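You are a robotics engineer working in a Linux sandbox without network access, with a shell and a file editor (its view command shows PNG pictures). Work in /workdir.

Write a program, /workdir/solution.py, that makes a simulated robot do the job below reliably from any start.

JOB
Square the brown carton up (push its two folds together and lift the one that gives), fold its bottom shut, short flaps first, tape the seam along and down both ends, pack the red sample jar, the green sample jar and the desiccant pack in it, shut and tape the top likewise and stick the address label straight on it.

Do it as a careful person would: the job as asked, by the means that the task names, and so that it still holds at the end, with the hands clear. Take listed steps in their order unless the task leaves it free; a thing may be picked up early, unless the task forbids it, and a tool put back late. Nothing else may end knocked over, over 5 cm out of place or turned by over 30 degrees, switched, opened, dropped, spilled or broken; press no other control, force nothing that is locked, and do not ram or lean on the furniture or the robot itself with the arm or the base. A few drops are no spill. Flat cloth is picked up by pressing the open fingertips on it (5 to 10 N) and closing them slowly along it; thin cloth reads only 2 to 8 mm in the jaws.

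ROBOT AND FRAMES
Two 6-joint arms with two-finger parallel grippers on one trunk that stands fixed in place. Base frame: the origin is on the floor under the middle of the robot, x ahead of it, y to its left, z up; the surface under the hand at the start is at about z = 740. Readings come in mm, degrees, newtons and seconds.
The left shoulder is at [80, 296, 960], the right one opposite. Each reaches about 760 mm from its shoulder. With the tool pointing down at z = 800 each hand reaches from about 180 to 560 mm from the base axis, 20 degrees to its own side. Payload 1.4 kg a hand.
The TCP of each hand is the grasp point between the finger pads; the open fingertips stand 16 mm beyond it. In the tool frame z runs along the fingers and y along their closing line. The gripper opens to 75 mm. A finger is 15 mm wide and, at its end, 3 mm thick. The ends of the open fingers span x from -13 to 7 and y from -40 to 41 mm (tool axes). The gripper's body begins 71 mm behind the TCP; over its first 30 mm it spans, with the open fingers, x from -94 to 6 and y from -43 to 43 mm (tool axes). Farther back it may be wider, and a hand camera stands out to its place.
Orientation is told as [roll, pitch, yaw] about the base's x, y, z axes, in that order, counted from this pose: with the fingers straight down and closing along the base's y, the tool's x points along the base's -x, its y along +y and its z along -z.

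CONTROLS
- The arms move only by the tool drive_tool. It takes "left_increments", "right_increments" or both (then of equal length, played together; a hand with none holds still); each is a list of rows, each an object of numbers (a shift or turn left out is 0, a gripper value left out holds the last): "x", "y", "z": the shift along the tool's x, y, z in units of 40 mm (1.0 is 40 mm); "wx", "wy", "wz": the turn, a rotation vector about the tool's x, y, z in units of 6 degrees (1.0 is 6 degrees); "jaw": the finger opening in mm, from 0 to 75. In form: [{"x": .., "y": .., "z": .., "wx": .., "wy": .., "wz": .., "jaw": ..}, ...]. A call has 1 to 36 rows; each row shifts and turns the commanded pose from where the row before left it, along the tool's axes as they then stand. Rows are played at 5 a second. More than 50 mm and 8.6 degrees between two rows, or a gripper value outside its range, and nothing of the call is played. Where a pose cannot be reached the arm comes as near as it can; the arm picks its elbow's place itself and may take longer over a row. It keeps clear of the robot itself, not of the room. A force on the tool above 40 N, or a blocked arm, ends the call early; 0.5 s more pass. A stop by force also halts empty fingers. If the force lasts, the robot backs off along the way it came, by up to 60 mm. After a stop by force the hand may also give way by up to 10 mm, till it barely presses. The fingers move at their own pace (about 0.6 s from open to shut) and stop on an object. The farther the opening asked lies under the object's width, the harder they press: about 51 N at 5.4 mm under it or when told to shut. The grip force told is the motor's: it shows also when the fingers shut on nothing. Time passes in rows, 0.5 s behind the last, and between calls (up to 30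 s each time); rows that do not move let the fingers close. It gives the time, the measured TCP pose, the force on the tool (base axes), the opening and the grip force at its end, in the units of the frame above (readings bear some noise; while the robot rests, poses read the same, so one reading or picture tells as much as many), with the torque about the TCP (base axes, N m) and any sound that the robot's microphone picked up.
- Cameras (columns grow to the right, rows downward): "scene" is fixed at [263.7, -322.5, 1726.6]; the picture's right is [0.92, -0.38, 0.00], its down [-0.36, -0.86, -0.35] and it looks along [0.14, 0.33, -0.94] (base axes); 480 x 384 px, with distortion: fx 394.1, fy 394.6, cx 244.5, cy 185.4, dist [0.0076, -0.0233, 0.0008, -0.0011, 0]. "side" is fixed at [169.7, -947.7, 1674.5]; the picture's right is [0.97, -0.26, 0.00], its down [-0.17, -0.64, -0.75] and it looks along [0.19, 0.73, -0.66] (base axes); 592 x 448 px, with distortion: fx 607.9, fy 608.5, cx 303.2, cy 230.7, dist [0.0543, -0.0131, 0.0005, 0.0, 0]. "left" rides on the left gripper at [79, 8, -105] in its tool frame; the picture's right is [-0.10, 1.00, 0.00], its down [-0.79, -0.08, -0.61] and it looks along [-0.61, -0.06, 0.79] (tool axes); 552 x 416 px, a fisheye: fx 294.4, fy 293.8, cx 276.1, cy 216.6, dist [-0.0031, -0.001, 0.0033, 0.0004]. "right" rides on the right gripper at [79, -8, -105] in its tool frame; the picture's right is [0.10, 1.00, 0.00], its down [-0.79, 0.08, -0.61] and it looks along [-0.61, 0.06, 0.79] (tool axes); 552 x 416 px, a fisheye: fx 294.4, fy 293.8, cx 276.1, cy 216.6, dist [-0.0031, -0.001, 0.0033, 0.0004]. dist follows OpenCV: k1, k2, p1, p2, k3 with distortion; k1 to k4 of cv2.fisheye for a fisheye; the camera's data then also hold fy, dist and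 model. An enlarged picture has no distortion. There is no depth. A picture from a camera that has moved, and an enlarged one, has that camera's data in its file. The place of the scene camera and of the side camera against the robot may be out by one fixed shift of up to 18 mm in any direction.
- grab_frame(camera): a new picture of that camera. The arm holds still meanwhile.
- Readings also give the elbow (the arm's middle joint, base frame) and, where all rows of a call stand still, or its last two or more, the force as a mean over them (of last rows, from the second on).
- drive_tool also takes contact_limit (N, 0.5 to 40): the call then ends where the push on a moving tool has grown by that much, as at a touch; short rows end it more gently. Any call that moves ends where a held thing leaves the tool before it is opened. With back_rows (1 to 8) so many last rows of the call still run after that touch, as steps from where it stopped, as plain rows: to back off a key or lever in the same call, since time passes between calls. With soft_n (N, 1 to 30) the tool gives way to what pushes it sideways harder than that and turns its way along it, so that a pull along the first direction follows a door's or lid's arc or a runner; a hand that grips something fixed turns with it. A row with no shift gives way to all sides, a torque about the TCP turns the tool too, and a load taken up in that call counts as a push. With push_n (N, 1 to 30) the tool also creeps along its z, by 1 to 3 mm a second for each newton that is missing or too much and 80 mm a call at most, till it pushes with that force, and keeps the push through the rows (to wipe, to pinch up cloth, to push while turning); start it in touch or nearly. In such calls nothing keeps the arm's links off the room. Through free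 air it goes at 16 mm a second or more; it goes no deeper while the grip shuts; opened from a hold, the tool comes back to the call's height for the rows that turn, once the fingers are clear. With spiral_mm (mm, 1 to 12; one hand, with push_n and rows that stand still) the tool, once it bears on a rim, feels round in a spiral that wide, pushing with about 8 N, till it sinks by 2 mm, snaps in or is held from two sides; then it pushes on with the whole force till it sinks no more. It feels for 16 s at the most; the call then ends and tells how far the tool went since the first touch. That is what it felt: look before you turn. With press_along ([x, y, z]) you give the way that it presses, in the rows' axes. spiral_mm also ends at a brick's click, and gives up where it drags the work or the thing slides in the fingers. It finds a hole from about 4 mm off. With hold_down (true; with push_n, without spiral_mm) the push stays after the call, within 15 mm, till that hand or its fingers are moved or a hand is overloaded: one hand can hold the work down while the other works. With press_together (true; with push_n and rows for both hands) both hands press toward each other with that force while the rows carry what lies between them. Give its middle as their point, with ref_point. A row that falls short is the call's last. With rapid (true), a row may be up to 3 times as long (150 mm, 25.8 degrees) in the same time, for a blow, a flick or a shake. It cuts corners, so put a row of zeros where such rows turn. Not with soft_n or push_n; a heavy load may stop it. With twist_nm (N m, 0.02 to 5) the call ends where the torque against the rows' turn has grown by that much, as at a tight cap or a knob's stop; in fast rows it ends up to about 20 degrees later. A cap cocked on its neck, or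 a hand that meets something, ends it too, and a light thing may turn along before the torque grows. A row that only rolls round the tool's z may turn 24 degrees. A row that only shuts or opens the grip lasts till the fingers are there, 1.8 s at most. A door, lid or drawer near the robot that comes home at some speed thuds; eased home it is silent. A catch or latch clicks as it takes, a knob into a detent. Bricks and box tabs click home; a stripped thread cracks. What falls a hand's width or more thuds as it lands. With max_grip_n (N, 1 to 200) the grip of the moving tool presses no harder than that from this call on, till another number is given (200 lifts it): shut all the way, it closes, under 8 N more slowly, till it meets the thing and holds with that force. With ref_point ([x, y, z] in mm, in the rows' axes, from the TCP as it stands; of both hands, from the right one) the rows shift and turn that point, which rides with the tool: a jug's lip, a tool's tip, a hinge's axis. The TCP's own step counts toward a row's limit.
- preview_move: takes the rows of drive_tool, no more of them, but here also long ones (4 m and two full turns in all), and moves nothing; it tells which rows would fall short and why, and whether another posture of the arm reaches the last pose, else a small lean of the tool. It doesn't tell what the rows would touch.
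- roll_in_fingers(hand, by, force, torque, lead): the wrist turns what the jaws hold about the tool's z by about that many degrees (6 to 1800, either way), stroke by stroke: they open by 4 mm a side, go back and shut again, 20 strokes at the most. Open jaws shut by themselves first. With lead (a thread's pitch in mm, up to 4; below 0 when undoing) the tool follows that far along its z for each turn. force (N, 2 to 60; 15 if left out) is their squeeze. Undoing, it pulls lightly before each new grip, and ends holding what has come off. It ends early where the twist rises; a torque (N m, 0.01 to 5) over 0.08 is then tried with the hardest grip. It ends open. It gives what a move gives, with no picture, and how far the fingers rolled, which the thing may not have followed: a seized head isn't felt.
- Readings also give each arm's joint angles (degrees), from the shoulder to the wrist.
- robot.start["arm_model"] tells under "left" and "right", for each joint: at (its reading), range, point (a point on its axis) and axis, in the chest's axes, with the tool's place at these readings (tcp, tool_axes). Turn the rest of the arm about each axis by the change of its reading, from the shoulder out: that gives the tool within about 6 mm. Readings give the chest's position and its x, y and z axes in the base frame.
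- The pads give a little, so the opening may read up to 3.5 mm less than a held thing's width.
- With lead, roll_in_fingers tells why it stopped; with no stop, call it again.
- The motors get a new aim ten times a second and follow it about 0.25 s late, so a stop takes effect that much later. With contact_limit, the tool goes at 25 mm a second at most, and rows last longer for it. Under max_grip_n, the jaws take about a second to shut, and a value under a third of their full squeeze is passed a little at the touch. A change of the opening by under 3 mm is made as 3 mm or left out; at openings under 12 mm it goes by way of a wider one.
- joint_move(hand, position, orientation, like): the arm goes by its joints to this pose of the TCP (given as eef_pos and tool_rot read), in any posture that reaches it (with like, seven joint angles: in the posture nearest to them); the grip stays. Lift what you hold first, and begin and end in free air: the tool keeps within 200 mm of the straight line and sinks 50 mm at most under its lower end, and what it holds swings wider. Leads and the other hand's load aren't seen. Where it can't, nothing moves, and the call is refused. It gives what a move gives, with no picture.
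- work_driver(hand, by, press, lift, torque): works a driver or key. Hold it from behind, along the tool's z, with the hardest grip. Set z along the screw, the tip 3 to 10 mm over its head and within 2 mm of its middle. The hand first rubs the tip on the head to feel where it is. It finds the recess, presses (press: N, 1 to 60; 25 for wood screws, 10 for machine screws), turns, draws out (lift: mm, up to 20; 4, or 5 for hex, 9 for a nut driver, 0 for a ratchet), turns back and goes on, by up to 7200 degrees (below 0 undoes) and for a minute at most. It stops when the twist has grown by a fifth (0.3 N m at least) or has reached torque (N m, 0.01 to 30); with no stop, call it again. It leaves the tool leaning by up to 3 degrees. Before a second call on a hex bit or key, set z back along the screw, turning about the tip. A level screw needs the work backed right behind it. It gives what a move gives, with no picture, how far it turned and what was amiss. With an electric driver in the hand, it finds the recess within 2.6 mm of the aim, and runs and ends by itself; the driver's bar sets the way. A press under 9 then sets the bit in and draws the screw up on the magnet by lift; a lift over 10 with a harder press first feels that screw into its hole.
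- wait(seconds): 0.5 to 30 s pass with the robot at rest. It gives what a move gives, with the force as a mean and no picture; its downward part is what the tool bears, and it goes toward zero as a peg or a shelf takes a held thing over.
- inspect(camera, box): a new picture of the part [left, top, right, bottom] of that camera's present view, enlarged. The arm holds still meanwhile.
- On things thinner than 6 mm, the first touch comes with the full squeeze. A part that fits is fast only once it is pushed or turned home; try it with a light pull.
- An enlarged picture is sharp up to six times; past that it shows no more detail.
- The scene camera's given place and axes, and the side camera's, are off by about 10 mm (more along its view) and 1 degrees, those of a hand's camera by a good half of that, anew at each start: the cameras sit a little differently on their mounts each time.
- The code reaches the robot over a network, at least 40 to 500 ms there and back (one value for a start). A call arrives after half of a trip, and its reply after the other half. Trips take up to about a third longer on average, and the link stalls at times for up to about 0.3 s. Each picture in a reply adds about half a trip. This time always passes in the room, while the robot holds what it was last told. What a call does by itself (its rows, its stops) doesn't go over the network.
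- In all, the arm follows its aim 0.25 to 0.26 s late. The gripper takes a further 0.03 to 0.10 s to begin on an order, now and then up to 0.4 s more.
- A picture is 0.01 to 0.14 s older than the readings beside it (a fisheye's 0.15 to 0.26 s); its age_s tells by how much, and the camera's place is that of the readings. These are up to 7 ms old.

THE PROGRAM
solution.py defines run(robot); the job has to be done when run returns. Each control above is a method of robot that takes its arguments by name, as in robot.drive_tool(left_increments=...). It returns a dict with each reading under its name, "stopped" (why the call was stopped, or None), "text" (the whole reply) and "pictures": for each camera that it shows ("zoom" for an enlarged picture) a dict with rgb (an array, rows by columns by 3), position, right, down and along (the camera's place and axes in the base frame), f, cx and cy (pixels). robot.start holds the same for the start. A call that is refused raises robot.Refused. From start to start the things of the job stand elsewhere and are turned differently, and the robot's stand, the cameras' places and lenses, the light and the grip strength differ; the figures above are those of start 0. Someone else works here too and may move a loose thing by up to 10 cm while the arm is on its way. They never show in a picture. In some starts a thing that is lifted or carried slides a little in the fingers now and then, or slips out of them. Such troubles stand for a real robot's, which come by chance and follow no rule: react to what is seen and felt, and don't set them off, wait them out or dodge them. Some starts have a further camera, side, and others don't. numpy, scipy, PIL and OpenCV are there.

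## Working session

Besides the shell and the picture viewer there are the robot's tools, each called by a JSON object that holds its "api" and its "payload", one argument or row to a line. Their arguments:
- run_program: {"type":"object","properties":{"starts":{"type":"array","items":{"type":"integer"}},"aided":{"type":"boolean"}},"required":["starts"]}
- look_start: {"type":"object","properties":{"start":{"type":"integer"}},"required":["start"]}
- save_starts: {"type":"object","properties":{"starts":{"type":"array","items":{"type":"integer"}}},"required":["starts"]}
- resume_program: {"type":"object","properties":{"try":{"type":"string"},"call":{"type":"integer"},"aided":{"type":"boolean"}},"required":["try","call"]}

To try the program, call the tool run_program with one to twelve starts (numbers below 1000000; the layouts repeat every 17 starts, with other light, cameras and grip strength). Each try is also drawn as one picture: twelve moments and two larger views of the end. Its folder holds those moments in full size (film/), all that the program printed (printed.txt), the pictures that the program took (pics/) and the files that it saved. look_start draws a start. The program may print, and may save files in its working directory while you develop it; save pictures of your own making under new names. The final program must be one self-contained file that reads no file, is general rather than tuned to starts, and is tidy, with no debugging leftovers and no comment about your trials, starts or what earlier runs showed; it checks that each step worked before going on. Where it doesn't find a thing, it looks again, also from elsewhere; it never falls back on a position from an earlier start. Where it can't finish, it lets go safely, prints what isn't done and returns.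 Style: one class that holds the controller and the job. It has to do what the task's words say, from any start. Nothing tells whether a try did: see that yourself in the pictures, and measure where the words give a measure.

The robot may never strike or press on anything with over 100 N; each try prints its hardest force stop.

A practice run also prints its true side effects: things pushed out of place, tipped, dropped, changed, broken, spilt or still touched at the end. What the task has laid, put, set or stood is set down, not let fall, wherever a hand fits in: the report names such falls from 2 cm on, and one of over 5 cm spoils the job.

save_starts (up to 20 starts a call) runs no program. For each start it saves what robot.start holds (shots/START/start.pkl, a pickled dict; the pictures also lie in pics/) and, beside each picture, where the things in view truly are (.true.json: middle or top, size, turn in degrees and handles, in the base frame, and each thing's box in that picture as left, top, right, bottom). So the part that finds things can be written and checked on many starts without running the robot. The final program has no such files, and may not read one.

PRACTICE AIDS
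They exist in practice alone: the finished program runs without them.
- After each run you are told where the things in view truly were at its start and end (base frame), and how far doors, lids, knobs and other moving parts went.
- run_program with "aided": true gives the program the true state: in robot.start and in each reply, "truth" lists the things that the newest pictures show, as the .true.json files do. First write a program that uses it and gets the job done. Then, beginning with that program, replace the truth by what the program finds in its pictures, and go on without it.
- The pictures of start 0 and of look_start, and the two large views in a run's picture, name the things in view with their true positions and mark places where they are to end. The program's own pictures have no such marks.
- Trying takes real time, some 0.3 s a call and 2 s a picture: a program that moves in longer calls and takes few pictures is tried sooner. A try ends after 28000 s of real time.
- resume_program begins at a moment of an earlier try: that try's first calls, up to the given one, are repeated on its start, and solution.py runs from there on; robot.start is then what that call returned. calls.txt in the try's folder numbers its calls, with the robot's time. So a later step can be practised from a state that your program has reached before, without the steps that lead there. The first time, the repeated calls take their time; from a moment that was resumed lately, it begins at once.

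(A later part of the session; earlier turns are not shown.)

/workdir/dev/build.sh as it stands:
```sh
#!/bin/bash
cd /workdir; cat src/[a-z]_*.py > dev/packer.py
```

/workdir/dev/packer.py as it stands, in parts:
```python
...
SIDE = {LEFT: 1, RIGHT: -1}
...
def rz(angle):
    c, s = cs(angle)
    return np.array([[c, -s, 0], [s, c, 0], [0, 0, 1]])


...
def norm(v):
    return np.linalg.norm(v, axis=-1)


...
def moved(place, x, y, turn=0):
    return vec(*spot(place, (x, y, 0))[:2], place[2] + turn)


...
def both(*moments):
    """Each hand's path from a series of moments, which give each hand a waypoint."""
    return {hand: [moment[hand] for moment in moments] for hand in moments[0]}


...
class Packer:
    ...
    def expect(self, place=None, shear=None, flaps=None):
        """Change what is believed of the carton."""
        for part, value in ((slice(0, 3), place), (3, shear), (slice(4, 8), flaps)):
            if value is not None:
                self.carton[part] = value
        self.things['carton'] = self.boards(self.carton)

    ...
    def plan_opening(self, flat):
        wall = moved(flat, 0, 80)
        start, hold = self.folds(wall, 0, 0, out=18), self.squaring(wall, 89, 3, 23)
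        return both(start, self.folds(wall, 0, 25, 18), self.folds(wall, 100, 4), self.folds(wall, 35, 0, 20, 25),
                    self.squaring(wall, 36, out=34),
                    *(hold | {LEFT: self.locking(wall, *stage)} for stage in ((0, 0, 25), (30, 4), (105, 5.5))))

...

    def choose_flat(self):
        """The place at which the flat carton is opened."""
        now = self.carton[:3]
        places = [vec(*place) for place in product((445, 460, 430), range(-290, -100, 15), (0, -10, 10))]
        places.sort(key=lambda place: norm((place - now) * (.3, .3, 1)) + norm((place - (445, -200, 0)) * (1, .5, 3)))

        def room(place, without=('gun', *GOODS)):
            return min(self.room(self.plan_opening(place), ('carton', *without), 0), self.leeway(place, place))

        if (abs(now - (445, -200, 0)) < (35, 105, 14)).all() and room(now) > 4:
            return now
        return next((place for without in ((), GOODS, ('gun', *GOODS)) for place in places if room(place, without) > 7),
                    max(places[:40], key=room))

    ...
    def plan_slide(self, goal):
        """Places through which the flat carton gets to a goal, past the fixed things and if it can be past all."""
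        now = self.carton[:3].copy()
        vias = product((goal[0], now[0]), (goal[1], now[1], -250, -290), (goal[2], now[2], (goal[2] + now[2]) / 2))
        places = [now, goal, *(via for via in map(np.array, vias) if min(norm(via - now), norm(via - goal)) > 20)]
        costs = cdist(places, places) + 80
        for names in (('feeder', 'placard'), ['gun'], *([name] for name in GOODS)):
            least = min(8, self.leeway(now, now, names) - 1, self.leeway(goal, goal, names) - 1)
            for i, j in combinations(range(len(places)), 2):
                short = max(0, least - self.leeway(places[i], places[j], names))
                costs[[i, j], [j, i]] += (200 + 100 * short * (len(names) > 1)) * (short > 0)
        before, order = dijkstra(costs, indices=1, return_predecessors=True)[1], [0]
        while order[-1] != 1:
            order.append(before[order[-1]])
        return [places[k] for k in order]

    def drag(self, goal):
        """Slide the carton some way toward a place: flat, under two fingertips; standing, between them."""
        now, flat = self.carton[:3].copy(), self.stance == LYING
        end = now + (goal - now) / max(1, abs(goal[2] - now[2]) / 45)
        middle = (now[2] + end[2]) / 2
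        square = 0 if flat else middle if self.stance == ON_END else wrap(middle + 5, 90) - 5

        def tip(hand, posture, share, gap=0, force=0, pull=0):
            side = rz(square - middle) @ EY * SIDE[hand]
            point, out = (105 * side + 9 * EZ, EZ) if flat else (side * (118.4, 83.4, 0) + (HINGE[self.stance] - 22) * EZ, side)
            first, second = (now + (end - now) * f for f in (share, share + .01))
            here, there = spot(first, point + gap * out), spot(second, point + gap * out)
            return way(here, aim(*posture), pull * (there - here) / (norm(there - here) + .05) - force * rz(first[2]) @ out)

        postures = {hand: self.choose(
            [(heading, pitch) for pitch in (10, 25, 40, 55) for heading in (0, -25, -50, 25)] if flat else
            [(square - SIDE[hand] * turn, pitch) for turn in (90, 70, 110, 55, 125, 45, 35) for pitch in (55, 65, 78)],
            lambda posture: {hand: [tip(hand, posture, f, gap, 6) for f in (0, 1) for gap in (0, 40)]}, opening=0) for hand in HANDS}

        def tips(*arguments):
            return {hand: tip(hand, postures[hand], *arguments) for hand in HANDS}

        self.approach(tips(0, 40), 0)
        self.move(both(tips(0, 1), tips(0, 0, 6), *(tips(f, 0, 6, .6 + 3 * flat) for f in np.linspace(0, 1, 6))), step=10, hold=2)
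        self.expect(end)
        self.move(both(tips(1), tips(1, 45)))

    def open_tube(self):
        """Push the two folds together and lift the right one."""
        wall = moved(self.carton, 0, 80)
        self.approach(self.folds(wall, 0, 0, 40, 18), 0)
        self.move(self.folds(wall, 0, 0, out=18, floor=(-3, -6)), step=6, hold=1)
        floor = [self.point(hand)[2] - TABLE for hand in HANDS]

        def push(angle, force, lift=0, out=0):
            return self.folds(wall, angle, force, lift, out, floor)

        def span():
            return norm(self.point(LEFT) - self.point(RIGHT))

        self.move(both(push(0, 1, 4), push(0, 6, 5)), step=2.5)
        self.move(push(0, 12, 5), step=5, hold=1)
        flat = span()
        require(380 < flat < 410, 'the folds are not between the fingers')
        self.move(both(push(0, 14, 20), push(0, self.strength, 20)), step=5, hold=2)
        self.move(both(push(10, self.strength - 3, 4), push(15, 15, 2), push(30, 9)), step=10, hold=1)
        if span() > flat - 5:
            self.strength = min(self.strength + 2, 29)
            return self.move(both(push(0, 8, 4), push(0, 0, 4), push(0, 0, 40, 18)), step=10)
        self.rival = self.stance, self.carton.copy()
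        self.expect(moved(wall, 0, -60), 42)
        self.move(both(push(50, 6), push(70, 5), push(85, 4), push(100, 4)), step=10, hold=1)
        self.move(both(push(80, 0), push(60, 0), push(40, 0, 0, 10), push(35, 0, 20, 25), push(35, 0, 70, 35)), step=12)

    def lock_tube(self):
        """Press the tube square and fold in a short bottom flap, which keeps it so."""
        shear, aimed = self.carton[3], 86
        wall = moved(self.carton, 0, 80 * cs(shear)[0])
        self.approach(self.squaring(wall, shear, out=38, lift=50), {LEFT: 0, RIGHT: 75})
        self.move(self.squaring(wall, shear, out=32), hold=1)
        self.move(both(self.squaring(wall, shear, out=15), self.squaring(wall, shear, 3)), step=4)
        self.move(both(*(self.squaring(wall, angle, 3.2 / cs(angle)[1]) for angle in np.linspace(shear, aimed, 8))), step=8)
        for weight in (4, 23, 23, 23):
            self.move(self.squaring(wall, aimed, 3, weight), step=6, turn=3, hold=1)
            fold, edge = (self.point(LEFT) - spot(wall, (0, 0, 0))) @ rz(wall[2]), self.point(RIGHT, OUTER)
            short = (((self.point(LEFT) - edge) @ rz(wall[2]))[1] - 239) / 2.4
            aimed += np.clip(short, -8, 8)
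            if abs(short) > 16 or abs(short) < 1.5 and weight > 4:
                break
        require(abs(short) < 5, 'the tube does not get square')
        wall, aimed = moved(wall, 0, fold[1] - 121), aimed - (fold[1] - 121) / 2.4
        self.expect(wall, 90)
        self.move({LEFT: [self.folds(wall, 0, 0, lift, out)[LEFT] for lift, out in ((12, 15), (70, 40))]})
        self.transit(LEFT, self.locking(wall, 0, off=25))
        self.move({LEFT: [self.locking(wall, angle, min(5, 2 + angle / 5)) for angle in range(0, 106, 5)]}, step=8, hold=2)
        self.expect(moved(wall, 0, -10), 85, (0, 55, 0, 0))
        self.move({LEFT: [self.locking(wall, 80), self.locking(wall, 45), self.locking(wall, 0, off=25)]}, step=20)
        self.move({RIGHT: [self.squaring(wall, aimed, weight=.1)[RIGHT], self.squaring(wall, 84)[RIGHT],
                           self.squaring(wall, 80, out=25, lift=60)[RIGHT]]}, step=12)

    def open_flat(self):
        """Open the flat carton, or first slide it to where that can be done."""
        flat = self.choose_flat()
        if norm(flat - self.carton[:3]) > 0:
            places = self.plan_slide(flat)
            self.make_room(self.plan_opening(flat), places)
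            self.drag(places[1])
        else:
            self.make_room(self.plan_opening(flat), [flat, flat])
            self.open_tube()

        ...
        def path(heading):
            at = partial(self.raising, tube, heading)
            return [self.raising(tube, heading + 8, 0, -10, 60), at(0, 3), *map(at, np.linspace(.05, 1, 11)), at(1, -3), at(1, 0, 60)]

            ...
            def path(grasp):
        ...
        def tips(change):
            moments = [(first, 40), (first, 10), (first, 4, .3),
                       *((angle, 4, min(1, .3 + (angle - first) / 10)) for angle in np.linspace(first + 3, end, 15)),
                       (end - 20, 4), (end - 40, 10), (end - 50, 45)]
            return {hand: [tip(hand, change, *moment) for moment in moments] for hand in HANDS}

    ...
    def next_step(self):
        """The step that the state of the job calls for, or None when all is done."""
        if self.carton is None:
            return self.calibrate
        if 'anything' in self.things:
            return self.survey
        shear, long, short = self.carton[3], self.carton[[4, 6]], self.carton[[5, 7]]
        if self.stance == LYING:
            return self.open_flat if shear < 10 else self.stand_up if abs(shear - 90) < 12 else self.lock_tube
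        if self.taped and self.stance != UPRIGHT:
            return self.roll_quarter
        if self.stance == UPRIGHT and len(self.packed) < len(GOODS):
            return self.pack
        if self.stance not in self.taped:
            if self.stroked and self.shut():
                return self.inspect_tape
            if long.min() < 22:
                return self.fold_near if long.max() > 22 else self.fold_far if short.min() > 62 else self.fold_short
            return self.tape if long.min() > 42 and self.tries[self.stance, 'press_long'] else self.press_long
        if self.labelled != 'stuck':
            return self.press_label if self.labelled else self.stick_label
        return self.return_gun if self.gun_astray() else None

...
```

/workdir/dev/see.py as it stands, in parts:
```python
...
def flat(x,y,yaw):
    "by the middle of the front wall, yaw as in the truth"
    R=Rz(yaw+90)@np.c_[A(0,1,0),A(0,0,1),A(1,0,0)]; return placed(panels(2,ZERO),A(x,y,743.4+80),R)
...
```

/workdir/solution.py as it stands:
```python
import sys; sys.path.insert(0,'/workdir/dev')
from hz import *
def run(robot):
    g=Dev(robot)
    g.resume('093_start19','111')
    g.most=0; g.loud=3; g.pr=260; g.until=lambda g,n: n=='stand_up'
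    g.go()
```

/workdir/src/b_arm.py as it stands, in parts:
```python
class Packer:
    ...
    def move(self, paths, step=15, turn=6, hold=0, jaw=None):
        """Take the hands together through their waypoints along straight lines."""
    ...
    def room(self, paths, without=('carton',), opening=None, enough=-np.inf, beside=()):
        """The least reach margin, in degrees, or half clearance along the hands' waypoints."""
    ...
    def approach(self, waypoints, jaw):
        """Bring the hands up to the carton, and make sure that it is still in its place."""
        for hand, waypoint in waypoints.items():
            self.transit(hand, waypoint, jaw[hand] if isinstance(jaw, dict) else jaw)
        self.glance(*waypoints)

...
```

```bash
cd /workdir && cat src/f_fill.py src/g_label.py; cat /tmp/a.py; cat dev/hz.py
```

```text
    # ---- the goods

    def look_for(self, name):
        """Find a thing again, from above where it was and then from further off."""
        last = self.place[name]
        hand = RIGHT if name == 'gun' or last[1] < -40 else LEFT
        middle = spot(last, (100 * (name == 'gun'), 0, 0))
        self.park(OTHER[hand])
        for shift, height in (((0, 0, 0), 290), ((0, 0, 0), 380), ((-60, -60, 0), 330), ((-60, 80, 0), 330)):
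            place = self.find(name, self.look_from_above(hand, middle + shift, height), last)
            if place is not None:
                return self.note(name, place)
        self.park(hand)
        place = self.find(name, self.view(self.shoot('scene')))
        require(place is not None, f'the {name} is lost')
        self.note(name, place)

    def confirm(self, name, hand):
        """Make sure, from the waiting hand, that a thing has not been moved."""
        camera, last = self.view(self.shoot(hand)), self.place[name]
        seen, (x, y) = self.find(name, camera, last), last[:2] - camera['position'][:2]
        doubt = 34 if name == 'gun' else 20, 10, 12
        if seen is not None and norm(wrap(seen - last, vec(2000, 2000, 180)) @ rz(np.degrees(np.arctan2(y, x))) / doubt) > 1:
            self.note(name, seen)
            raise RuntimeError(f'the {name} has been moved')

    def inside(self, place):
        """Whether a place lies in the open carton."""
        return self.stance == UPRIGHT and (abs(vec(*(place - self.carton[:3])[:2], 0) @ rz(self.carton[2])) < (115, 80, 1)).all()

    def holding(self, name, place, pitch, share=0):
        """A hand on one of the goods, or some share of the way up into the free; the place's heading is the hand's."""
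        up = 2 * CARD + 188 * share if self.inside(place) else 70 * share
        return local(place, up * EZ + ((-17, 0, 19) if name == 'pack' else (0, 0, 30)), aim(0, max(pitch, up / 3.5 - 27)), at=(-4, 0, 2))

    def plan_grasp(self, name, hand, pitch, place):
        return {hand: [self.holding(name, place, pitch, share) for share in (0, .25, .65, 1)]}

    def grasp_at(self, name, place, hand, pitch, least=2, beside=()):
        """The place with the heading from which a hand best gets at one of the goods there, or None."""
        headings = (place[2], wrap(place[2] + 180)) if name == 'pack' else sorted(range(-90, 121, 15), key=abs)
        return self.best([vec(*place[:2], heading) for heading in headings], partial(self.plan_grasp, name, hand, pitch),
                         least=least, without=(name,), opening=68, beside=beside)

    def carry(self, name, hand, pitch, pick, drop):
        path = self.plan_grasp(name, hand, pitch, pick)[hand]
        self.park(OTHER[hand])
        self.transit(hand, path[-1], jaw=70)
        self.confirm(name, hand)
        self.move({hand: path[-2::-1]}, step=10, hold=1)
        self.grip(hand, 0, max_grip_n=30)
        self.held = hand, name, partial(self.set_down, name, hand, pitch, pick)
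        self.load[hand] = (corners(self.things.pop(name))[0] - path[0][0]) @ path[0][1]
        require(36 < self.width(hand) < 56, f'the {name} is not in the fingers')
        self.move({hand: path[1:]})
        self.set_down(name, hand, pitch, drop)

    def set_down(self, name, hand, pitch, place):
        path = self.plan_grasp(name, hand, pitch, place)[hand]
        self.transit(hand, path[-1], step=25)
        self.move({hand: path[-2::-1]}, step=10, hold=1)
        require(self.width(hand) > 30, f'the {name} has slipped')
        self.note(name, place)
        self.release(hand, min(self.width(hand) + 14, 75))
        self.move({hand: path[1:]})

    def touch(self, moments, postures, opening, without):
        """Take the fingertips of the handier hand through some moments: (point, height over it, push)."""
        def plan(option):
            return {option[0]: [way(point + up * EZ, aim(*option[1]), -push * EZ) for point, up, push in moments]}

        (hand, path), = plan(self.choose(product(HANDS, postures), plan, without=without, opening=opening)).items()
        self.park(OTHER[hand])
        self.transit(hand, shifted(path[0], 25 * EZ), jaw=opening)
        self.move({hand: [*path, shifted(path[-1], 25 * EZ)]}, step=6)

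    def draw_out(self, name, others):
        """Drag a thing away from the others, so that the fingers fit round it."""
        now, top = self.place[name], 2 * self.things[name][2][0, 2] * EZ
        goal = max((now + rz(heading) @ (45, 0, 0) for heading in range(0, 360, 30)),
                   key=lambda place: distance(corners(self.bounds(name, place))[0], others).min())
        start, end = spot(now, top), spot(goal, top)
        self.touch([(start, 10, 0), (start, 0, 0), (start, 0, 5), (end, 0, 5), (end, 10, 0)],
                   [(heading, pitch) for pitch in (10, 0, 30) for heading in range(-90, 121, 30)], 0, (name,))
        self.note(name, goal)

    def put_aside(self, name, zone):
        """Move one of the goods to a free spot beside a zone, if it can be to one from which it can be packed."""
        now, reach = self.place[name], 20 * (name == 'pack')
        others = joined(boxes for other, boxes in self.things.items() if other != name)
        spots = np.array(list(product(np.arange(max(self.near_edge + 40 + reach, 280), 620, 20),
                                      np.arange(-440, self.place['label'][1] + 200, 20), [TABLE + 20])))
        spots = spots[(cdist(spots, zone).min(1) > 42 + reach) & (distance(spots, others) > 44 + reach)]
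        crowded = np.maximum(62 + reach - distance(spots, others), 0)
        spots = spots[np.argsort(norm(spots[:, :2] - now[:2]) + 2 * norm(spots[:, :2] - (330, -30)) + 20 * crowded)]
        picks = [(hand, pitch, self.grasp_at(name, now, hand, pitch)) for hand in HANDS for pitch in (10, 25, 40, 48)]
        picks = sorted((pick for pick in picks if pick[2] is not None),
                       key=lambda pick: -min(6, self.room(self.plan_grasp(name, *pick), (name,), 68)))
        if not picks:
            return self.draw_out(name, others)
        station = self.stations[SLOTS[name][0]]
        carton = box(spot(station, 92 * EZ), station[2], (119, 84, 92))
        for handy, at, heading in product((True, False), spots, (60, 30, 90, 0) if name == 'pack' else [0]):
            place = vec(*at[:2], heading)
            if not handy or self.grasp_at(name, place, RIGHT, SLOTS[name][2], 6, [carton]) is not None:
                for hand, pitch, pick in picks:
                    drop = self.grasp_at(name, place, hand, pitch)
                    if drop is not None:
                        return self.carry(name, hand, pitch, pick, drop)
        raise RuntimeError(f'there is no free spot for the {name}')

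    def pack(self):
        """Set the next of the goods into the carton, or first bring it nearer if it lies too far off."""
        name = GOODS[len(self.packed)]
        heading, ahead, pitch = SLOTS[name]
        self.bring(heading)
        zone = self.make_room()
        self.look_for(name)
        pick = self.grasp_at(name, self.place[name], RIGHT, pitch)
        if pick is not None:
            self.carry(name, RIGHT, pitch, pick, moved(self.facing(heading), ahead, 0))
        elif not self.inside(self.place[name]):
            return self.put_aside(name, zone)
        self.packed.append(name)
        del self.things[name]

    # ---- the label

    def see_label(self, origin, axes):
        """The label's place in a plane over the carton, or None."""
        camera = self.view(self.shoot('scene', origin, 200))
        camera |= {'position': (camera['position'] - origin) @ axes, 'axes': axes.T @ camera['axes']}
        parts = [('bare', 2, 0, 0, 57, 38), ('bare', -1, 0, 0, 69, 50)]
        place, score = self.match(camera, (0, 0), (95, 70), 0, parts, range(-24, 25, 4), 1)
        return place if score > .5 else None

    def take_label(self):
        """Pinch the end that stands out from the feeder and draw the label off; the carton may have to make way."""
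        self.look_for('label')
        feeder = self.place['label']

        def plan(option):
            self.things['carton'] = self.boards(np.r_[self.stations[TAPING] - option[0] * EY, self.carton[3:]])
            return {LEFT: [local(feeder, (x, 0, z), aim(0, *option[1:])) for x, z in ((-90, 85), (-40, 75), (-70, 84), (-110, 160))]}

        option = self.choose(product((0, 40, 70, 100), (65, 55), (90, -90)), plan, without=('feeder',), opening=30)
        path = plan(option)[LEFT]
        self.expect()
        self.bring(TAPING, option[0])
        self.transit(LEFT, path[0], jaw=30)
        self.move({LEFT: path[1]}, step=8, hold=1)
        self.grip(LEFT, 0)
        self.move({LEFT: path[2:]}, step=10)
        sheet = np.array(list(product((-17, 40, 97), (-38, 38), [0]))) @ (rz(feeder[2]) @ ry(40)).T
        self.load[LEFT], self.held = TIP + sheet @ path[-1][1], (LEFT, 'label', partial(self.return_label, path))

    def return_label(self, path):
        self.transit(LEFT, shifted(path[-1], 30 * EZ), step=20)
        self.move({LEFT: [shifted(path[1], 85 * EZ), path[1]]}, step=8)
        self.release(LEFT, 20)
        self.move({LEFT: path[0]})

    def stick_label(self):
        """Lay the label on a long flap, along the seam, and pin it there while the left hand lets go."""
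        if not self.held:
            self.take_label()
        place, top = self.facing(TAPING), HINGE[UPRIGHT] + CARD
        roll = -90 * np.sign(self.load[LEFT][-1, 1])

        def lay(x, z):
            return local(place, (x, 0, top + z), aim(0, 70, roll))

        def pin(z, force=0):
            return local(place, (36, 0, top + z), aim(108, 35), -force * EZ)

        self.transit(LEFT, lay(-40, 110), step=20)
        self.move({LEFT: lay(-35, 75)}, step=8, hold=3)
        axes = rz(place[2]) @ ry(37)
        seen = self.see_label(self.point(LEFT) + axes @ (40, 0, 0), axes)
        if seen is None:
            self.release(LEFT, 0)
        require(seen is not None, 'the label is not in the fingers')
        place = moved(place, 0, -38 - seen[1], -seen[2])
        self.move({LEFT: [lay(-35, 70), lay(-32, 50), lay(-35, 30), lay(-38, 18)]}, step=6)
        self.probe()
        self.transit(RIGHT, pin(40), jaw=0)
        self.move({RIGHT: [pin(0), pin(0, 8)]}, step=8, hold=1)
        self.release(LEFT, 12)
        self.labelled = 'laid'
        self.move({LEFT: [lay(-80, 18), lay(-140, 60)]}, step=8)
        self.move({RIGHT: [pin(0), pin(40)]})

    def press_label(self):
        """Make sure that the label lies straight, and press it down all over."""
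        place, top = moved(self.facing(TAPING), 0, -38), HINGE[UPRIGHT] + CARD
        seen = self.see_label(spot(place, top * EZ), rz(place[2]))
        require(seen is not None and abs(seen[2]) < 8, 'the label does not lie straight on the carton')
        place, dab = moved(place, *seen), ((9, 0), (0, 0), (0, 10), (0, 10), (0, 10), (9, 0))
        for opening, way_along in ((16, -1), (56, 1)):
            self.touch([(spot(place, (x * way_along, 0, top)), *moment) for x in np.linspace(-48, 48, 6) for moment in dab],
                       [(place[2], pitch) for pitch in (15, 30)], opening, ('carton',))
            self.probe()
        self.labelled = 'stuck'
import sys,os,glob,re; sys.path.insert(0,"/workdir/dev")
from lab import *
import packer
for run,m in (('093_start17',562),('093_start24',549)):
    g=real(run,m); now=g.facing(TAPING); print(run,now,g.stations[TAPING])
    def best(options,plan,good=8,least=0,**s):
        R=[]
        for o in options:
            P=plan(o); (h,p),=P.items(); names=[n for n in g.things if n!='carton']
            G=np.array([g.gaps(g.body(h,w,opening=0),[g.things[n] for n in names]) for w in p]).min(0)
            R.append((round(g.room(P,**s)),h,np.round(o),[round(g.solve(h,w)[1]) for w in p],dict((n,round(x)) for n,x in zip(['table','self']+names,G) if x<25)))
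        for r in sorted(R,key=lambda r:-r[0])[:5]: print('  ',*r)
        return options[0]
    g.best=best; g.approach=lambda *a:1/0
    try: g.drag(g.stations[TAPING])
    except ZeroDivisionError: pass
"practice harness around packer.Packer: logs, saved states, truth"
import pickle, builtins, copy, sys, traceback, time, os, warnings
import numpy as np
from packer import *
warnings.simplefilter('ignore'); np.set_printoptions(precision=1,suppress=True,linewidth=220)
def log(*a):
    with open('log.txt','a') as f: builtins.print(*a,file=f)
class Halt(BaseException): pass
def shot(run,n):
    n,p,t=pickle.load(open(f'/workdir/runs/{run}/shot_{n}.pkl','rb')); p['rgb']=cv2.imdecode(p.pop('png'),1); return Packer.develop(p,p['name'],p['joints'])
class Link:
    def __init__(s,robot): s.r=robot; s.start=robot.start; s.Refused=robot.Refused; s.n=0; s.truth={}; s.seen=[]; s.absorb(robot.start); s.t=0
    def absorb(s,r):
        if r.get('truth'): s.seen=[t['name'] for t in r['truth']]; s.truth.update({t['name'].replace('brown carton ','').replace('brown ',''):t|{'n':s.n} for t in r['truth']})
    def __getattr__(s,k):
        def f(**a):
            r=getattr(s.r,k)(**a); s.n+=1; s.absorb(r); s.t=r.get('time_s',s.t); x=r.get('text','')
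            if 'out of reach' in x: log(f'#{s.n} SHORT',' | '.join(l for l in x.split('\n') if 'out of reach' in l)[:400])
            if r.get('stopped'): log(f'#{s.n} STOP',r['stopped'][:150])
            for w in('sound','heard','microphone'):
                if w in x.lower(): log(f'#{s.n} SOUND',[l for l in x.split('\n') if w in l.lower()][0][:120]); break
            return r
        return f
class Dev(Packer):
    def __init__(g,robot): super().__init__(Link(robot)); g.shots=[]; g.slack=27
    def mark(g,name,quiet=False):
        d={k:v for k,v in g.__dict__.items() if k not in('robot','shots','clouds','loud','cameras','until','most')}; d['held']=d['held'] and (*d['held'][:2],None); d['reading']={k:v for k,v in g.reading.items() if k!='pictures'}
        pickle.dump((d,g.robot.n,g.robot.truth),open(f'at_{name}.pkl','wb')); quiet or log(f'== {name} call {g.robot.n} t={g.robot.t}')
    def resume(g,run,name):
        d,g.robot.n,g.robot.truth=pickle.load(open(f'/workdir/runs/{run}/at_{name}.pkl','rb')); g.__dict__.update(d); old=g.__dict__.pop('shut',None)
        if old is not None:
            g.taped={INVERTED}|({UPRIGHT} if name=='tape2' else set()); g.tries[UPRIGHT,'press_long']=1; g.gun_home=vec(347,-570,10)
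            if name=='tape2': g.expect(flaps=[90]*4)
        if type(g.robot.r).__name__=='Fake': g.robot.r.adopt(g)
    def parked(g,n):
        g.command=dict(PARKED); g.resync_targets(); g.robot.n=n; g.reading=g.robot.start
    def shoot(g,*a,**k):
        p=super().shoot(*a,**k); pickle.dump((g.robot.n,{k:v for k,v in p.items() if k not in('light','warm','hues','evidence','rgb')}|{'png':cv2.imencode('.png',p['rgb'])[1]},copy.deepcopy(g.robot.truth)),open(f'shot_{g.robot.n}.pkl','wb')); return p
    def T(g,n): return g.robot.truth.get(n)
    def mine(g,x):
        "a true place in the program's frame"
        true,pl=g.gauge; return moved(pl,*((vec(*x[:2],TABLE)-spot(true,(0,0,0)))@rz(true[2]))[:2],x[2]-true[2])
    def calibrate(g):
        super().calibrate(); t=g.T('carton')
        if t: g.gauge=moved((*t['centre'][:2],t['yaw']),80,0,90),g.carton[:3].copy(); log('gauge',g.gauge[1]-g.gauge[0])
    def angs(g,tag='',fresh=True):
        if not g.robot.truth: return
        if fresh: g.robot.grab_frame(camera='scene')
        o=[''.join(w[0] for w in n.split())+'='+str(round(t['now'])) for n,t in sorted(g.robot.truth.items()) if 'now' in t and t['n']>=g.robot.n-2*(not fresh) and n not in('back wall','left wall') and (abs(t['now'])>3.5)]
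        a,b,c=g.T('left wall'),g.T('right wall'),g.T('carton'); m=''
        if a and b and hasattr(g,'gauge'): m=(vec(*a['centre'])+b['centre'])/2; m=f"{g.mine((*m[:2],c['yaw']))} z={m[2]:.0f} tilt={c['tilt']}"+'?'*(min(a['n'],b['n'],c['n'])<g.robot.n-2)
        log(f'#{g.robot.n}',tag,*o,m)
    def locate(g,*a,**k):
        try: super().locate(*a,**k)
        finally: g.angs(f'seen {g.carton.round().astype(int)} |',False); g.mark(str(g.robot.n),True)
    def measure(g,cams):
        pickle.dump((g.stance,g.carton.copy(),g.rival),open(f'prior_{g.robot.n}.pkl','wb')); super().measure(cams)
    def peek(g,cam='side',at=None,r=220):
        if type(g.robot.r).__name__=='Fake': return
        if cam in HANDS or at is None: g.robot.grab_frame(camera=cam); return
        cam=cam if cam in g.given else 'scene'; g.mount.setdefault(cam,np.zeros(6)); Packer.shoot(g,cam,vec(*at),r)
    def st(g,h,tag=''):
        p,R=g.pose(h); t=g.target[h]; log(f"#{g.robot.n} {tag} {h[0]} tip={g.point(h)} e={p-t[0]} er={rotvec(R@t[1].T)} F={vec(*g.reading[h+'_ft_force'])} w={g.width(h)}")
    def steps(g,*names):
        try:
            for n in names:
                if callable(n): n(g); g.mark(n.__name__)
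                else: getattr(g,n.split(':')[0].rstrip('2'))(*n.split(':')[1:]); g.mark(n.replace(':','_'))
        except Exception as e: log('FAILED',repr(e),[f'{f.name}:{f.lineno}' for f in traceback.extract_tb(e.__traceback__)[1:]],'\n  ',traceback.extract_tb(e.__traceback__)[-1 if type(e)!=RuntimeError else max(-2,-len(traceback.extract_tb(e.__traceback__)))].line); g.mark('failed')
    until=None; most=99; troubles=0
    def next_step(g):
        s=super().next_step(); n=s.__name__ if s else 'done'; log(f'#{g.robot.n} t={g.robot.t:.0f} -> {n}')
        if g.until and g.until(g,n): raise Halt
        return s
    def go(g):
        import packer
        def pr(*a):
            e=sys.exc_info()[1]
            if e is None: return log(*a)
            log(f'#{g.robot.n} TROUBLE',str(e)[:140],' '.join(f'{f.name}:{f.lineno}' for f in traceback.extract_tb(e.__traceback__)[1:] if 'hz.py' not in f.filename)); g.troubles+=1; g.mark(f'trouble{g.robot.n}',True); g.snap()
            if g.troubles>g.most: raise Halt
        packer.print=pr
        try: g.work()
        except Halt: log('halted')
        except Exception as e: log('CRASH',repr(e),[f'{f.name}:{f.lineno}' for f in traceback.extract_tb(e.__traceback__)[1:]])
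        g.mark('end')
    def snap(g):
        if type(g.robot.r).__name__=='Fake': return
        g.peek('side',spot(g.carton,(0,0,100)) if g.carton is not None else None,330); g.angs('snap',False)
        for h in HANDS: g.st(h)
    def see_label(g,*a):
        p=super().see_label(*a); log('   label seen',p); return p
    def inspect_tape(g):
        import packer; a=packer.sample
        def f(im,px):
            v=a(im,px)
            if v.shape[1:]==(4,): log('   tape',(v@(-1,1,1,-1)*50).round().astype(int))
            return v
        packer.sample=f
        try: super().inspect_tape()
        finally: packer.sample=a
    loud=False
    def lock_tube(g):
        a=g.loud; g.loud=a or 1
        try: super().lock_tube()
        finally: g.loud=a
    def move(g,paths,**k):
        try: super().move(paths,**k)
        finally:
            if g.loud:
                f=sys._getframe(1); g.angs(f'{f.f_code.co_name}:{f.f_lineno}',g.loud>1) if g.loud>1 else 0
                for h in paths: g.st(h,f'{f.f_code.co_name}:{f.f_lineno}')
                if g.loud>2: g.peek('side',spot(g.carton,(0,0,HINGE.get(g.stance,60))),getattr(g,'pr',230))
    def probe(g,at=None):
        if type(g.robot.r).__name__=='Fake': return
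        f=sys._getframe(1); g.peek('side',spot(g.carton,(0,0,HINGE[g.stance]+40)) if at is None else at,getattr(g,'pr',230)); t=g.T('address label'); t and t['n']>=g.robot.n and len(g.taped)==2 and log('  label',g.mine((*t['centre'][:2],t['yaw'])),t['centre'][2],t.get('tilt'),t.get('size')); g.angs(f'probe {f.f_code.co_name}:{f.f_lineno}',False)
        for h in HANDS:
            if norm(g.command[h]-PARKED[h])>1: g.st(h)
        if g.grasp is not None and len(g.load[RIGHT]):
            at=(ROLLER-g.grasp[0])@g.grasp[1]; o=spot(g.carton,(0,0,HINGE[g.stance]+CARD)); C=rz(g.carton[2]); mine=[(g.point(RIGHT,(p-g.grasp[0])@g.grasp[1])-o)@C for p in(ROLLER,vec(93.5,18.2,0),vec(0,0,0))]
            log('   roller,centre,handle',*mine,'z axis',g.pose(RIGHT)[1]@g.grasp[1].T@EZ@C)
            t,a,b,c=g.T('blue tape gun'),g.T('left wall'),g.T('right wall'),g.T('carton')
            if t and t['n']>=g.robot.n-1:
                m=(vec(*a['centre'])+b['centre'])/2; m[2]=o[2]; C=rz(-35+wrap(c['yaw']+35,180))
                log('   TRUE centre,handle',*[(vec(*x)-m)@C for x in(t['centre'],*t.get('handles',[]))],'tilt',t['tilt'],'yaw',t['yaw'],c['yaw'])
    def sight_gun(g,lifted):
        a=g.grasp
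        try: super().sight_gun(lifted)
        finally: log('   sight',lifted,g.grasp[0],rotvec(g.grasp[1]@REVERSED[1].T),'was',a[0],rotvec(a[1]@REVERSED[1].T))
```

```bash
cd /workdir && grep -h "lock_tube" runs/093_start20/log.txt | head -30; python3 /tmp/a.py; cat dev/lab.py
```

```text
#116 t=263 -> lock_tube
#121 lock_tube:1176 l tip=[440.  -57.7 751.3] e=[ 2.9 -1.4  7.1] er=[-0.4 -0.6 -0.2] F=[ 1.9 -0.2  2. ] w=0.0
#121 lock_tube:1176 r tip=[ 394.7 -408.8  849.1] e=[0.3 0.1 2.3] er=[-0.1 -1.  -0.2] F=[-3.2  2.6  0.2] w=75.0
#122 lock_tube:1177 l tip=[431.5 -68.4 742.8] e=[-3.3  3.8 -1. ] er=[ 0.3  1.1 -0.2] F=[-2.8  5.5  4.6] w=0.0
#122 lock_tube:1177 r tip=[ 395.4 -366.6  846.6] e=[-2.3  9.9 -0.3] er=[ 2.5  1.4 -0.2] F=[ 2.7 -3.2 -1. ] w=75.0
#123 lock_tube:1178 l tip=[423.5 -76.4 742.2] e=[-11.1  -4.1  -1.6] er=[-0.   1.6 -1.2] F=[-3.3  3.1  3.7] w=0.0
#123 lock_tube:1178 r tip=[ 408.  -280.7  901.3] e=[-0.8  5.   0.4] er=[ 1.9  0.8 -0.1] F=[ 0.6 -2.5  0.6] w=75.0
#124 lock_tube:1180 l tip=[423.2 -76.7 742.4] e=[-11.3  -4.3  -1.4] er=[-0.1  1.7 -1.3] F=[-3.2  2.5  4.2] w=0.0
#124 lock_tube:1180 r tip=[ 410.5 -285.   885.5] e=[ 1.4  1.1 -0.2] er=[-0.1 -0.5  0.2] F=[ 0.5 -2.   4.1] w=75.0
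#125 lock_tube:1180 l tip=[424.  -76.9 742.8] e=[-10.6  -4.6  -1. ] er=[-0.1  1.6 -1.2] F=[-2.8  3.1  3.5] w=0.0
#125 lock_tube:1180 r tip=[ 410.3 -284.1  886.5] e=[1.2 2.3 0.8] er=[ 0.2 -0.6  0.3] F=[-2.1 -0.9 21.5] w=75.0
#126 lock_tube:1189 l tip=[439.6 -43.6 807.8] e=[ 0.8 -2.2 -6.1] er=[0.3 0.1 0.2] F=[ 1.1 -0.8 -1.9] w=0.0
#128 lock_tube:1191 l tip=[ 420.3 -147.7  792. ] e=[7.8 1.1 9.8] er=[-1.1 -0.7  0.6] F=[-4.5  3.6  2. ] w=0.0
#129 lock_tube:1193 l tip=[341.8 -48.7 777.1] e=[-0.5 -0.8 -4.9] er=[0.3 0.6 0.1] F=[-0.8 -0.2 -0.7] w=0.0
#130 lock_tube:1194 r tip=[ 398.4 -333.2  953.7] e=[ 1.   0.1 -4.1] er=[-0.3  0.8 -0.2] F=[ 2.2  0.1 -0.1] w=75.0
093_start17 [496.9 -99.  -24.9] [ 455. -130.  -35.]
   -4 left [-100.   55.] [14, 2, 28, 19] {'feeder': -8}
   -4 left [-85.  55.] [33, 31, 36, 33] {'feeder': -8}
   -4 left [-75.  55.] [40, 37, 43, 40] {'feeder': -8}
   -4 left [-65.  55.] [48, 44, 52, 48] {'feeder': -8}
   -9 left [-65.  78.] [35, 33, 32, 35] {'table': 10, 'feeder': -18}
   29 right [60. 55.] [38, 34, 35, 32] {}
   26 right [80. 55.] [28, 26, 27, 26] {}
   22 right [60. 65.] [30, 25, 27, 22] {}
   19 right [40. 55.] [36, 32, 23, 19] {}
   17 right [80. 65.] [18, 17, 17, 17] {}
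093_start24 [ 483.9 -168.6  -36.2] [ 455. -150.  -35.]
   -4 left [-91.  55.] [33, 23, 35, 32] {'feeder': -9}
   -4 left [-71.  55.] [50, 47, 50, 46] {'feeder': -8}
   -5 left [-81.  55.] [42, 39, 42, 39] {'feeder': -10}
   -5 left [-71.  78.] [39, 37, 32, 35] {'table': 10, 'feeder': -10}
   -6 left [-71.  65.] [45, 41, 45, 41] {'feeder': -13}
   29 right [54. 55.] [38, 34, 33, 31] {}
   26 right [74. 55.] [29, 26, 29, 28] {}
   25 right [54. 65.] [30, 25, 28, 26] {}
   18 right [34. 55.] [29, 25, 22, 18] {}
   17 right [74. 65.] [19, 17, 20, 19] {}
import sys; sys.path.insert(0,'/workdir/dev')
from dry import *
import hz; hz.log=print
def mk(s=0):
    Dry.S=s; Dry.t0=0; g=Dry(Fake(pickle.load(open(f'/workdir/shots/{s}/start.pkl','rb')))); g.calibrate(); g.survey(); return g
def mg(g,h,W): return ' '.join(f'{g.solve(h,w)[1]:3.0f}' for w in W)
def lim(g,h,w):
    q,m=g.solve(h,w); return f'{m:.0f}:{q.round().astype(int)}'
def real(run,mark):
    s=int(run.split('start')[1]); g=Dev(Fake(pickle.load(open(f'/workdir/shots/{s%17}/start.pkl','rb')))); g.resume(run,str(mark)); return g
def shots(run): return sorted(int(f.split('_')[-1][:-4]) for f in glob.glob(f'/workdir/runs/{run}/shot_*.pkl'))
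def marks(run): return sorted(int(f.split('_')[-1][:-4]) for f in glob.glob(f'/workdir/runs/{run}/at_[0-9]*.pkl'))
NAMES=dict(red='red sample jar',green='green sample jar',pack='desiccant pack',gun='blue tape gun',label='address label')
def truth(run,n): return pickle.load(open(f'/workdir/runs/{run}/shot_{n}.pkl','rb'))[2]
def tplace(g,run,n,name):
    t=truth(run,n).get(NAMES[name]); return (g.mine((*t['centre'][:2],t['yaw'])).round(),t['n']) if t else None
def draw(g,c,*states):
    im=c['rgb'][...,::-1].copy()
    for st,col in zip(states,((0,255,0),(0,0,255))):
        for P in corners(g.boards(st)): cv2.polylines(im,[cv2.convexHull(project(c,P).astype(np.int32))],True,col)
    return im
```

```bash
cd /workdir && python3 - <<'E'
import sys; sys.path.insert(0,'/workdir/dev'); from ed import *
sub(D,"[(square - SIDE[hand] * turn, pitch) for turn in (90, 70, 110, 55, 125, 45, 35) for pitch in (55, 65, 78)],",
"[(square - SIDE[hand] * turn, pitch) for pitches in ((55, 65, 78), (42, 30))\n             for turn in (90, 70, 110, 55, 125, 45, 35) for pitch in pitches],")
sub(D,"if abs(short) > 16 or","if abs(short) > 10 or")
sub(D,"""        self.expect(wall, 90)
""","""        self.rival = self.stance, self.carton.copy()
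        self.expect(wall, 90)
""")
E
bash dev/build.sh; python3 /tmp/a.py
```

```text
093_start17 [496.9 -99.  -24.9] [ 455. -130.  -35.]
   26 left [-65.  30.] [26, 27, 31, 29] {}
   16 left [-75.  30.] [16, 16, 22, 19] {}
   13 left [-85.  42.] [34, 30, 42, 38] {}
   12 left [-75.  42.] [47, 45, 51, 48] {'feeder': 23}
   12 left [-65.  42.] [54, 52, 57, 55] {'feeder': 25}
   29 right [60. 55.] [38, 34, 35, 32] {}
   29 right [60. 42.] [49, 46, 43, 39] {}
   29 right [60. 30.] [58, 56, 52, 47] {}
   29 right [40. 42.] [48, 44, 35, 30] {}
   29 right [40. 30.] [62, 56, 47, 41] {}
093_start24 [ 483.9 -168.6  -36.2] [ 455. -150.  -35.]
   12 left [-81.  42.] [20, 14, 46, 44] {'feeder': 23}
   12 left [-71.  42.] [35, 32, 54, 52] {'feeder': 23}
   -4 left [-91.  55.] [33, 23, 35, 32] {'feeder': -9}
   -4 left [-71.  55.] [50, 47, 50, 46] {'feeder': -8}
   -5 left [-81.  55.] [42, 39, 42, 39] {'feeder': -10}
   29 right [54. 55.] [38, 34, 33, 31] {}
   29 right [54. 42.] [49, 46, 42, 39] {}
   29 right [54. 30.] [59, 54, 52, 47] {}
   29 right [34. 42.] [41, 36, 34, 29] {}
   29 right [34. 30.] [53, 48, 47, 41] {}
```

```bash
cd /workdir && python3 - <<'E'
import sys; sys.path.insert(0,'/workdir/dev'); from ed import *
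sub(D,'''    def choose_flat(self):
        """The place at which the flat carton is opened."""
        now = self.carton[:3]
''','''    def footprint(self):
        """The carton's place; while it lies, the one that it has when pressed flat."""
        return moved(self.carton, 0, 80 * (cs(self.carton[3])[0] - 1) * (self.stance == LYING))

    def misplaced(self):
        """Whether the half open tube lies where the hands cannot square it."""
        return abs(self.carton[2]) > 20 or self.room(self.plan_opening(self.footprint()), ('carton', 'gun', *GOODS), 0) < -1

    def choose_flat(self):
        """The place at which the flat carton is opened."""
        now = self.footprint()
''')
sub(D,'''        now = self.carton[:3].copy()
        vias''','''        now = self.footprint()
        vias''')
sub(D,'''        now, flat = self.carton[:3].copy(), self.stance == LYING
''','''        now, flat = self.footprint(), self.stance == LYING
        clear = 40 + 160 * cs(self.carton[3])[1] * flat
''')
sub(D,"self.approach(tips(0, 40), 0)","self.approach(tips(0, clear), 0)")
sub(D,'''        self.expect(end)
        self.move(both(tips(1), tips(1, 45)))''','''        self.rival = self.stance, np.r_[moved(end, *(self.carton[:2] - now[:2]) @ rz(now[2])[:2, :2]), self.carton[3:]]
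        self.expect(end, 2 if flat else None)
        self.move(both(tips(1), tips(1, clear)))''')
sub(D,"if norm(flat - self.carton[:3]) > 0:","if norm(flat - self.footprint()) > 0:")
sub(H,"            return self.open_flat if shear < 10 else self.stand_up if abs(shear - 90) < 12 else self.lock_tube",
"""            if abs(shear - 90) < 12:
                return self.stand_up
            return self.open_flat if shear < 10 or self.misplaced() else self.lock_tube""")
E
grep -n "rival" src/*.py
```

```text
src/b_arm.py:17:        self.stance, self.carton, self.rival = LYING, None, None
src/c_see.py:244:        for self.stance, state in filter(None, (self.rival, (self.stance, self.carton))):
src/c_see.py:248:        self.rival = next((guess[1:] for guess in guesses if guess[2] is not self.carton), None)
src/c_see.py:265:        self.rival = None
src/d_erect.py:146:        self.rival = self.stance, np.r_[moved(end, *(self.carton[:2] - now[:2]) @ rz(now[2])[:2, :2]), self.carton[3:]]
src/d_erect.py:172:        self.rival = self.stance, self.carton.copy()
src/d_erect.py:194:        self.rival = self.stance, self.carton.copy()
src/d_erect.py:227:        self.rival, self.stance = (LYING, tube), INVERTED
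src/e_close.py:253:        self.rival = self.stance, self.carton.copy()
src/e_close.py:334:        self.rival, self.stance = (self.stance, self.carton.copy()), stance
```

```bash
cd /workdir && python3 - <<'E'
import sys; sys.path.insert(0,'/workdir/dev'); from ed import *
sub(D,'''        self.rival = self.stance, np.r_[moved(end, *(self.carton[:2] - now[:2]) @ rz(now[2])[:2, :2]), self.carton[3:]]
''','')
E
bash dev/build.sh; cat dev/dry.py | head -120; time python3 dev/dry.py 12,2 | tail -30
```

```text
"python3 dry.py STARTS : runs solution.py on the kinematic stand-in, believing what is expected"
import sys,os,glob,json,importlib; sys.path[:0]=['/workdir/dev','/workdir']; os.makedirs('/tmp/dry',exist_ok=True); os.chdir('/tmp/dry')
import hz,packer
from hz import *
from fake import Fake
def layout(s):
    l={}
    for f in glob.glob(f'/workdir/shots/{s}/**/*.true.json',recursive=True):
        d=json.load(open(f)); l.update({t['name']:t for t in(d if isinstance(d,list) else d['things'])})
    P=lambda n,d=0:vec(*l[n]['centre'][:2],wrap(l[n]['yaw']+d)); a,b=(vec(*l['brown carton '+n]['centre']) for n in('left wall','back wall')) if 'brown carton' not in l else (0,0)
    flat=moved(P('brown carton'),80,0,90) if 'brown carton' in l else moved((*a[:2],np.degrees(np.arctan2(*(a-b)[1::-1]))-90),0,-115)
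    G=pickle.load(open('/workdir/dev/guns.pkl','rb'))
    return flat,dict(label=P('address label',90),red=P('red sample jar'),green=P('green sample jar'),pack=P('desiccant pack'),gun=G.get(s,vec(flat[0]-65,flat[1]-369,10)))
AP=int(os.environ.get('AP',12))
class Dry(Dev):
    S=0
    def calibrate(g):
        if os.environ.get('J'): J=np.random.default_rng(g.S+int(os.environ['J'])*77); g.offset={h:J.choice((-1,1),6)*J.uniform((.3,.3,.3,1.5,1.5,1.5),(2,2,2.5,4.2,4.2,4.2)) for h in HANDS}; g.resync()
        g.park(); g.carton=np.r_[layout(g.S)[0],2,0,0,0,0]; g.note_placard(g.carton); g.near_edge=float(os.environ.get('EDGE',[214,280,376,222,316,268,265,265,255,315,205,315,265,365,315,285,315][g.S]))
    def survey(g):
        J=np.random.default_rng(g.S+int(os.environ.get('J',0))*100)
        for n,p in layout(g.S)[1].items(): g.note(n,p+(J.uniform(-1,1,3)*((40,40,20) if n=='gun' else (6,6,3)) if os.environ.get('J') else 0))
        g.surveyed()
    def shoot(g,n,*a): return {'name':n,'warm':0,'position':np.zeros(3)}
    def view(g,p): return p
    def find(g,name,camera,near=None): return g.place[name]
    def locate(g,*a,**k): g.park(); g.rival=None; g.expect()
    def glance(g,*a): pass
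    def see_label(g,*a): return np.zeros(3)
    def next_step(g):
        s=Packer.next_step(g)
        if os.environ.get('V'): hz.log('->',s and s.__name__)
        return s
    def inspect_tape(g):
        g.cameras=[{'warm':0}]*3; a,b=packer.sample,packer.project; packer.project=lambda c,p:p; packer.sample=lambda im,p:np.tile([0,1,1,0],(len(p),1))
        Packer.inspect_tape(g); packer.sample,packer.project=a,b
    def angs(g,*a,**k): pass
    def st(g,*a): pass
    def mark(g,name,quiet=False):
        if name in('failed','end') or os.environ.get('V'): hz.log(f'== {name} call {g.robot.n} t={g.robot.t} cpu={time.process_time()-g.t0:.0f}')
    def move(g,paths,**k):
        def off(h,w): return norm(forward(h,g.solve(h,w)[0])[0]-forward(h,g.solve(h,(*w[:2],np.zeros(6)))[0])[0])
        for h,p in paths.items():
            o=[off(h,w) for w in (p if isinstance(p,list) else [p])]; f=sys._getframe(1)
            if max(o)-off(h,g.target[h])>85 or o[-1]>102: hz.log('  OFFSET',f.f_code.co_name,f.f_lineno,h,round(off(h,g.target[h])),round(max(o)),round(o[-1]))
        P={h:[g.target[h]]+(p if isinstance(p,list) else [p]) for h,p in paths.items()}; worst={}; names=[n for n in g.things if n!='carton']; f=sys._getframe(1)
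        for i in range(len(P[h])-1):
            for u in(.33,.67,1):
                W={h:(p[i][0]+(p[i+1][0]-p[i][0])*u,p[i][1]@turned(rotvec(p[i][1].T@p[i+1][1])*u),p[i][2]+(p[i+1][2]-p[i][2])*u) for h,p in P.items()}
                W={h:W.get(h,g.target[h]) for h in HANDS}; B={h:g.body(h,W[h]) for h in HANDS}; Q={h:g.solve(h,W[h])[0] for h in HANDS}; o=g.offset; g.offset={h:np.zeros(6) for h in HANDS}; C=[g.body(h,q=Q[h]) for h in HANDS]; g.offset=o
                for key,v in [('hla'[u]+'hla'[w],cdist(B[LEFT][u],B[RIGHT][w]).min(initial=999)-(0,0,45)[u]-(0,0,45)[w]-5) for u in range(3) for w in range(3)]+[('HLA'[u]+'HLA'[w],cdist(C[0][u],C[1][w]).min()-(7,-5,66)[u]-(7,-5,66)[w]) for u in(0,2) for w in(0,2)]+[(h[0]+':'+n,v) for h in paths for n,v in zip(['self']+names,g.gaps(B[h],[g.things[n] for n in names])[1:])]+[(h[0]+':reach',g.solve(h,W[h])[1]) for h in paths]: worst[key]=min(worst.get(key,99),round(v))
        worst={k:v for k,v in worst.items() if v<5 and not(f.f_code.co_name in('carry','set_down','take_gun','lay_gun','take_label') and k[2:] in(f.f_locals.get('name','gun' if 'gun' in f.f_code.co_name else 'feeder'),))}
        if worst: hz.log('  tight',f.f_code.co_name,f.f_lineno,worst)
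        Packer.move(g,paths,**k)
    def point(g,h,at=TIP): t=g.target[h]; return t[0]+t[1]@at
    def miss(g,h): return 0
    def width(g,h): return g.fakew
    def pinch_card(g,h): g.grip(h,0)
    def carry(g,*a): g.fakew=48; hz.log(' carry',a[0],a[1][0]+str(a[2]),*a[3:5] if os.environ.get('V') else [a[4][:2].round()]); super().carry(*a)
    def take_gun(g,gr): g.fakew=22; super().take_gun(gr)
    def shift_gun(g,p): hz.log(' gun',g.place['gun'],p); super().shift_gun(p)
    def probe(g,*a): pass
    def sight_gun(g,l): pass
    def drag(g,p): hz.log(' drag',g.carton[:3],p); super().drag(p)
    def grip(g,h,w,**k): super().grip(h,w,**k)
if __name__=='__main__':
    hz.Dev=Dry; hz.log=lambda *a:print(*a); import solution
    for s in(range(17) if sys.argv[1]=='all' else map(int,sys.argv[1].split(','))):
        print('-- start',s,flush=True); Dry.S=s; Dry.t0=time.process_time(); solution.run(Fake(pickle.load(open(f'/workdir/shots/{s}/start.pkl','rb'))))
 carry pack l10 [438.  80.]
 carry pack r30 [483. -98.]
  OFFSET fold_pair 1312 left 0 95 95
  OFFSET tape 1488 left 0 100 100
  OFFSET tape 1513 left 0 92 92
 gun [ 488.  -610.5   35. ] [ 512.  -610.5   24.9]
The carton is packed, taped and labelled.
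== end call 409 t=928 cpu=22
-- start 2
  OFFSET fold_pair 1312 left 0 93 93
 gun [ 512.  -610.5   24.9] [ 488.  -610.5   35. ]
  OFFSET tape 1488 left 0 95 95
  OFFSET tape 1513 left 0 89 89
  tight tape 1513 {'hl': 4}
  tight tape 1515 {'hl': 3}
  tight tape 1517 {'hl': 4}
  tight tape 1521 {'hl': 2}
  tight tape 1524 {'hl': 2}
 carry red l25 [498. 100.]
 carry red r45 [ 537. -159.]
 carry green r40 [ 418. -340.]
 carry green r10 [ 492. -124.]
 carry pack l10 [438.  80.]
 carry pack r30 [483. -98.]
  OFFSET fold_pair 1312 left 0 95 95
  OFFSET tape 1488 left 0 100 100
  OFFSET tape 1513 left 0 92 92
 gun [ 488.  -610.5   35. ] [ 512.  -610.5   24.9]
The carton is packed, taped and labelled.
== end call 409 t=928 cpu=22
real	0m44.650s
user	0m44.735s
sys	0m0.069s
```

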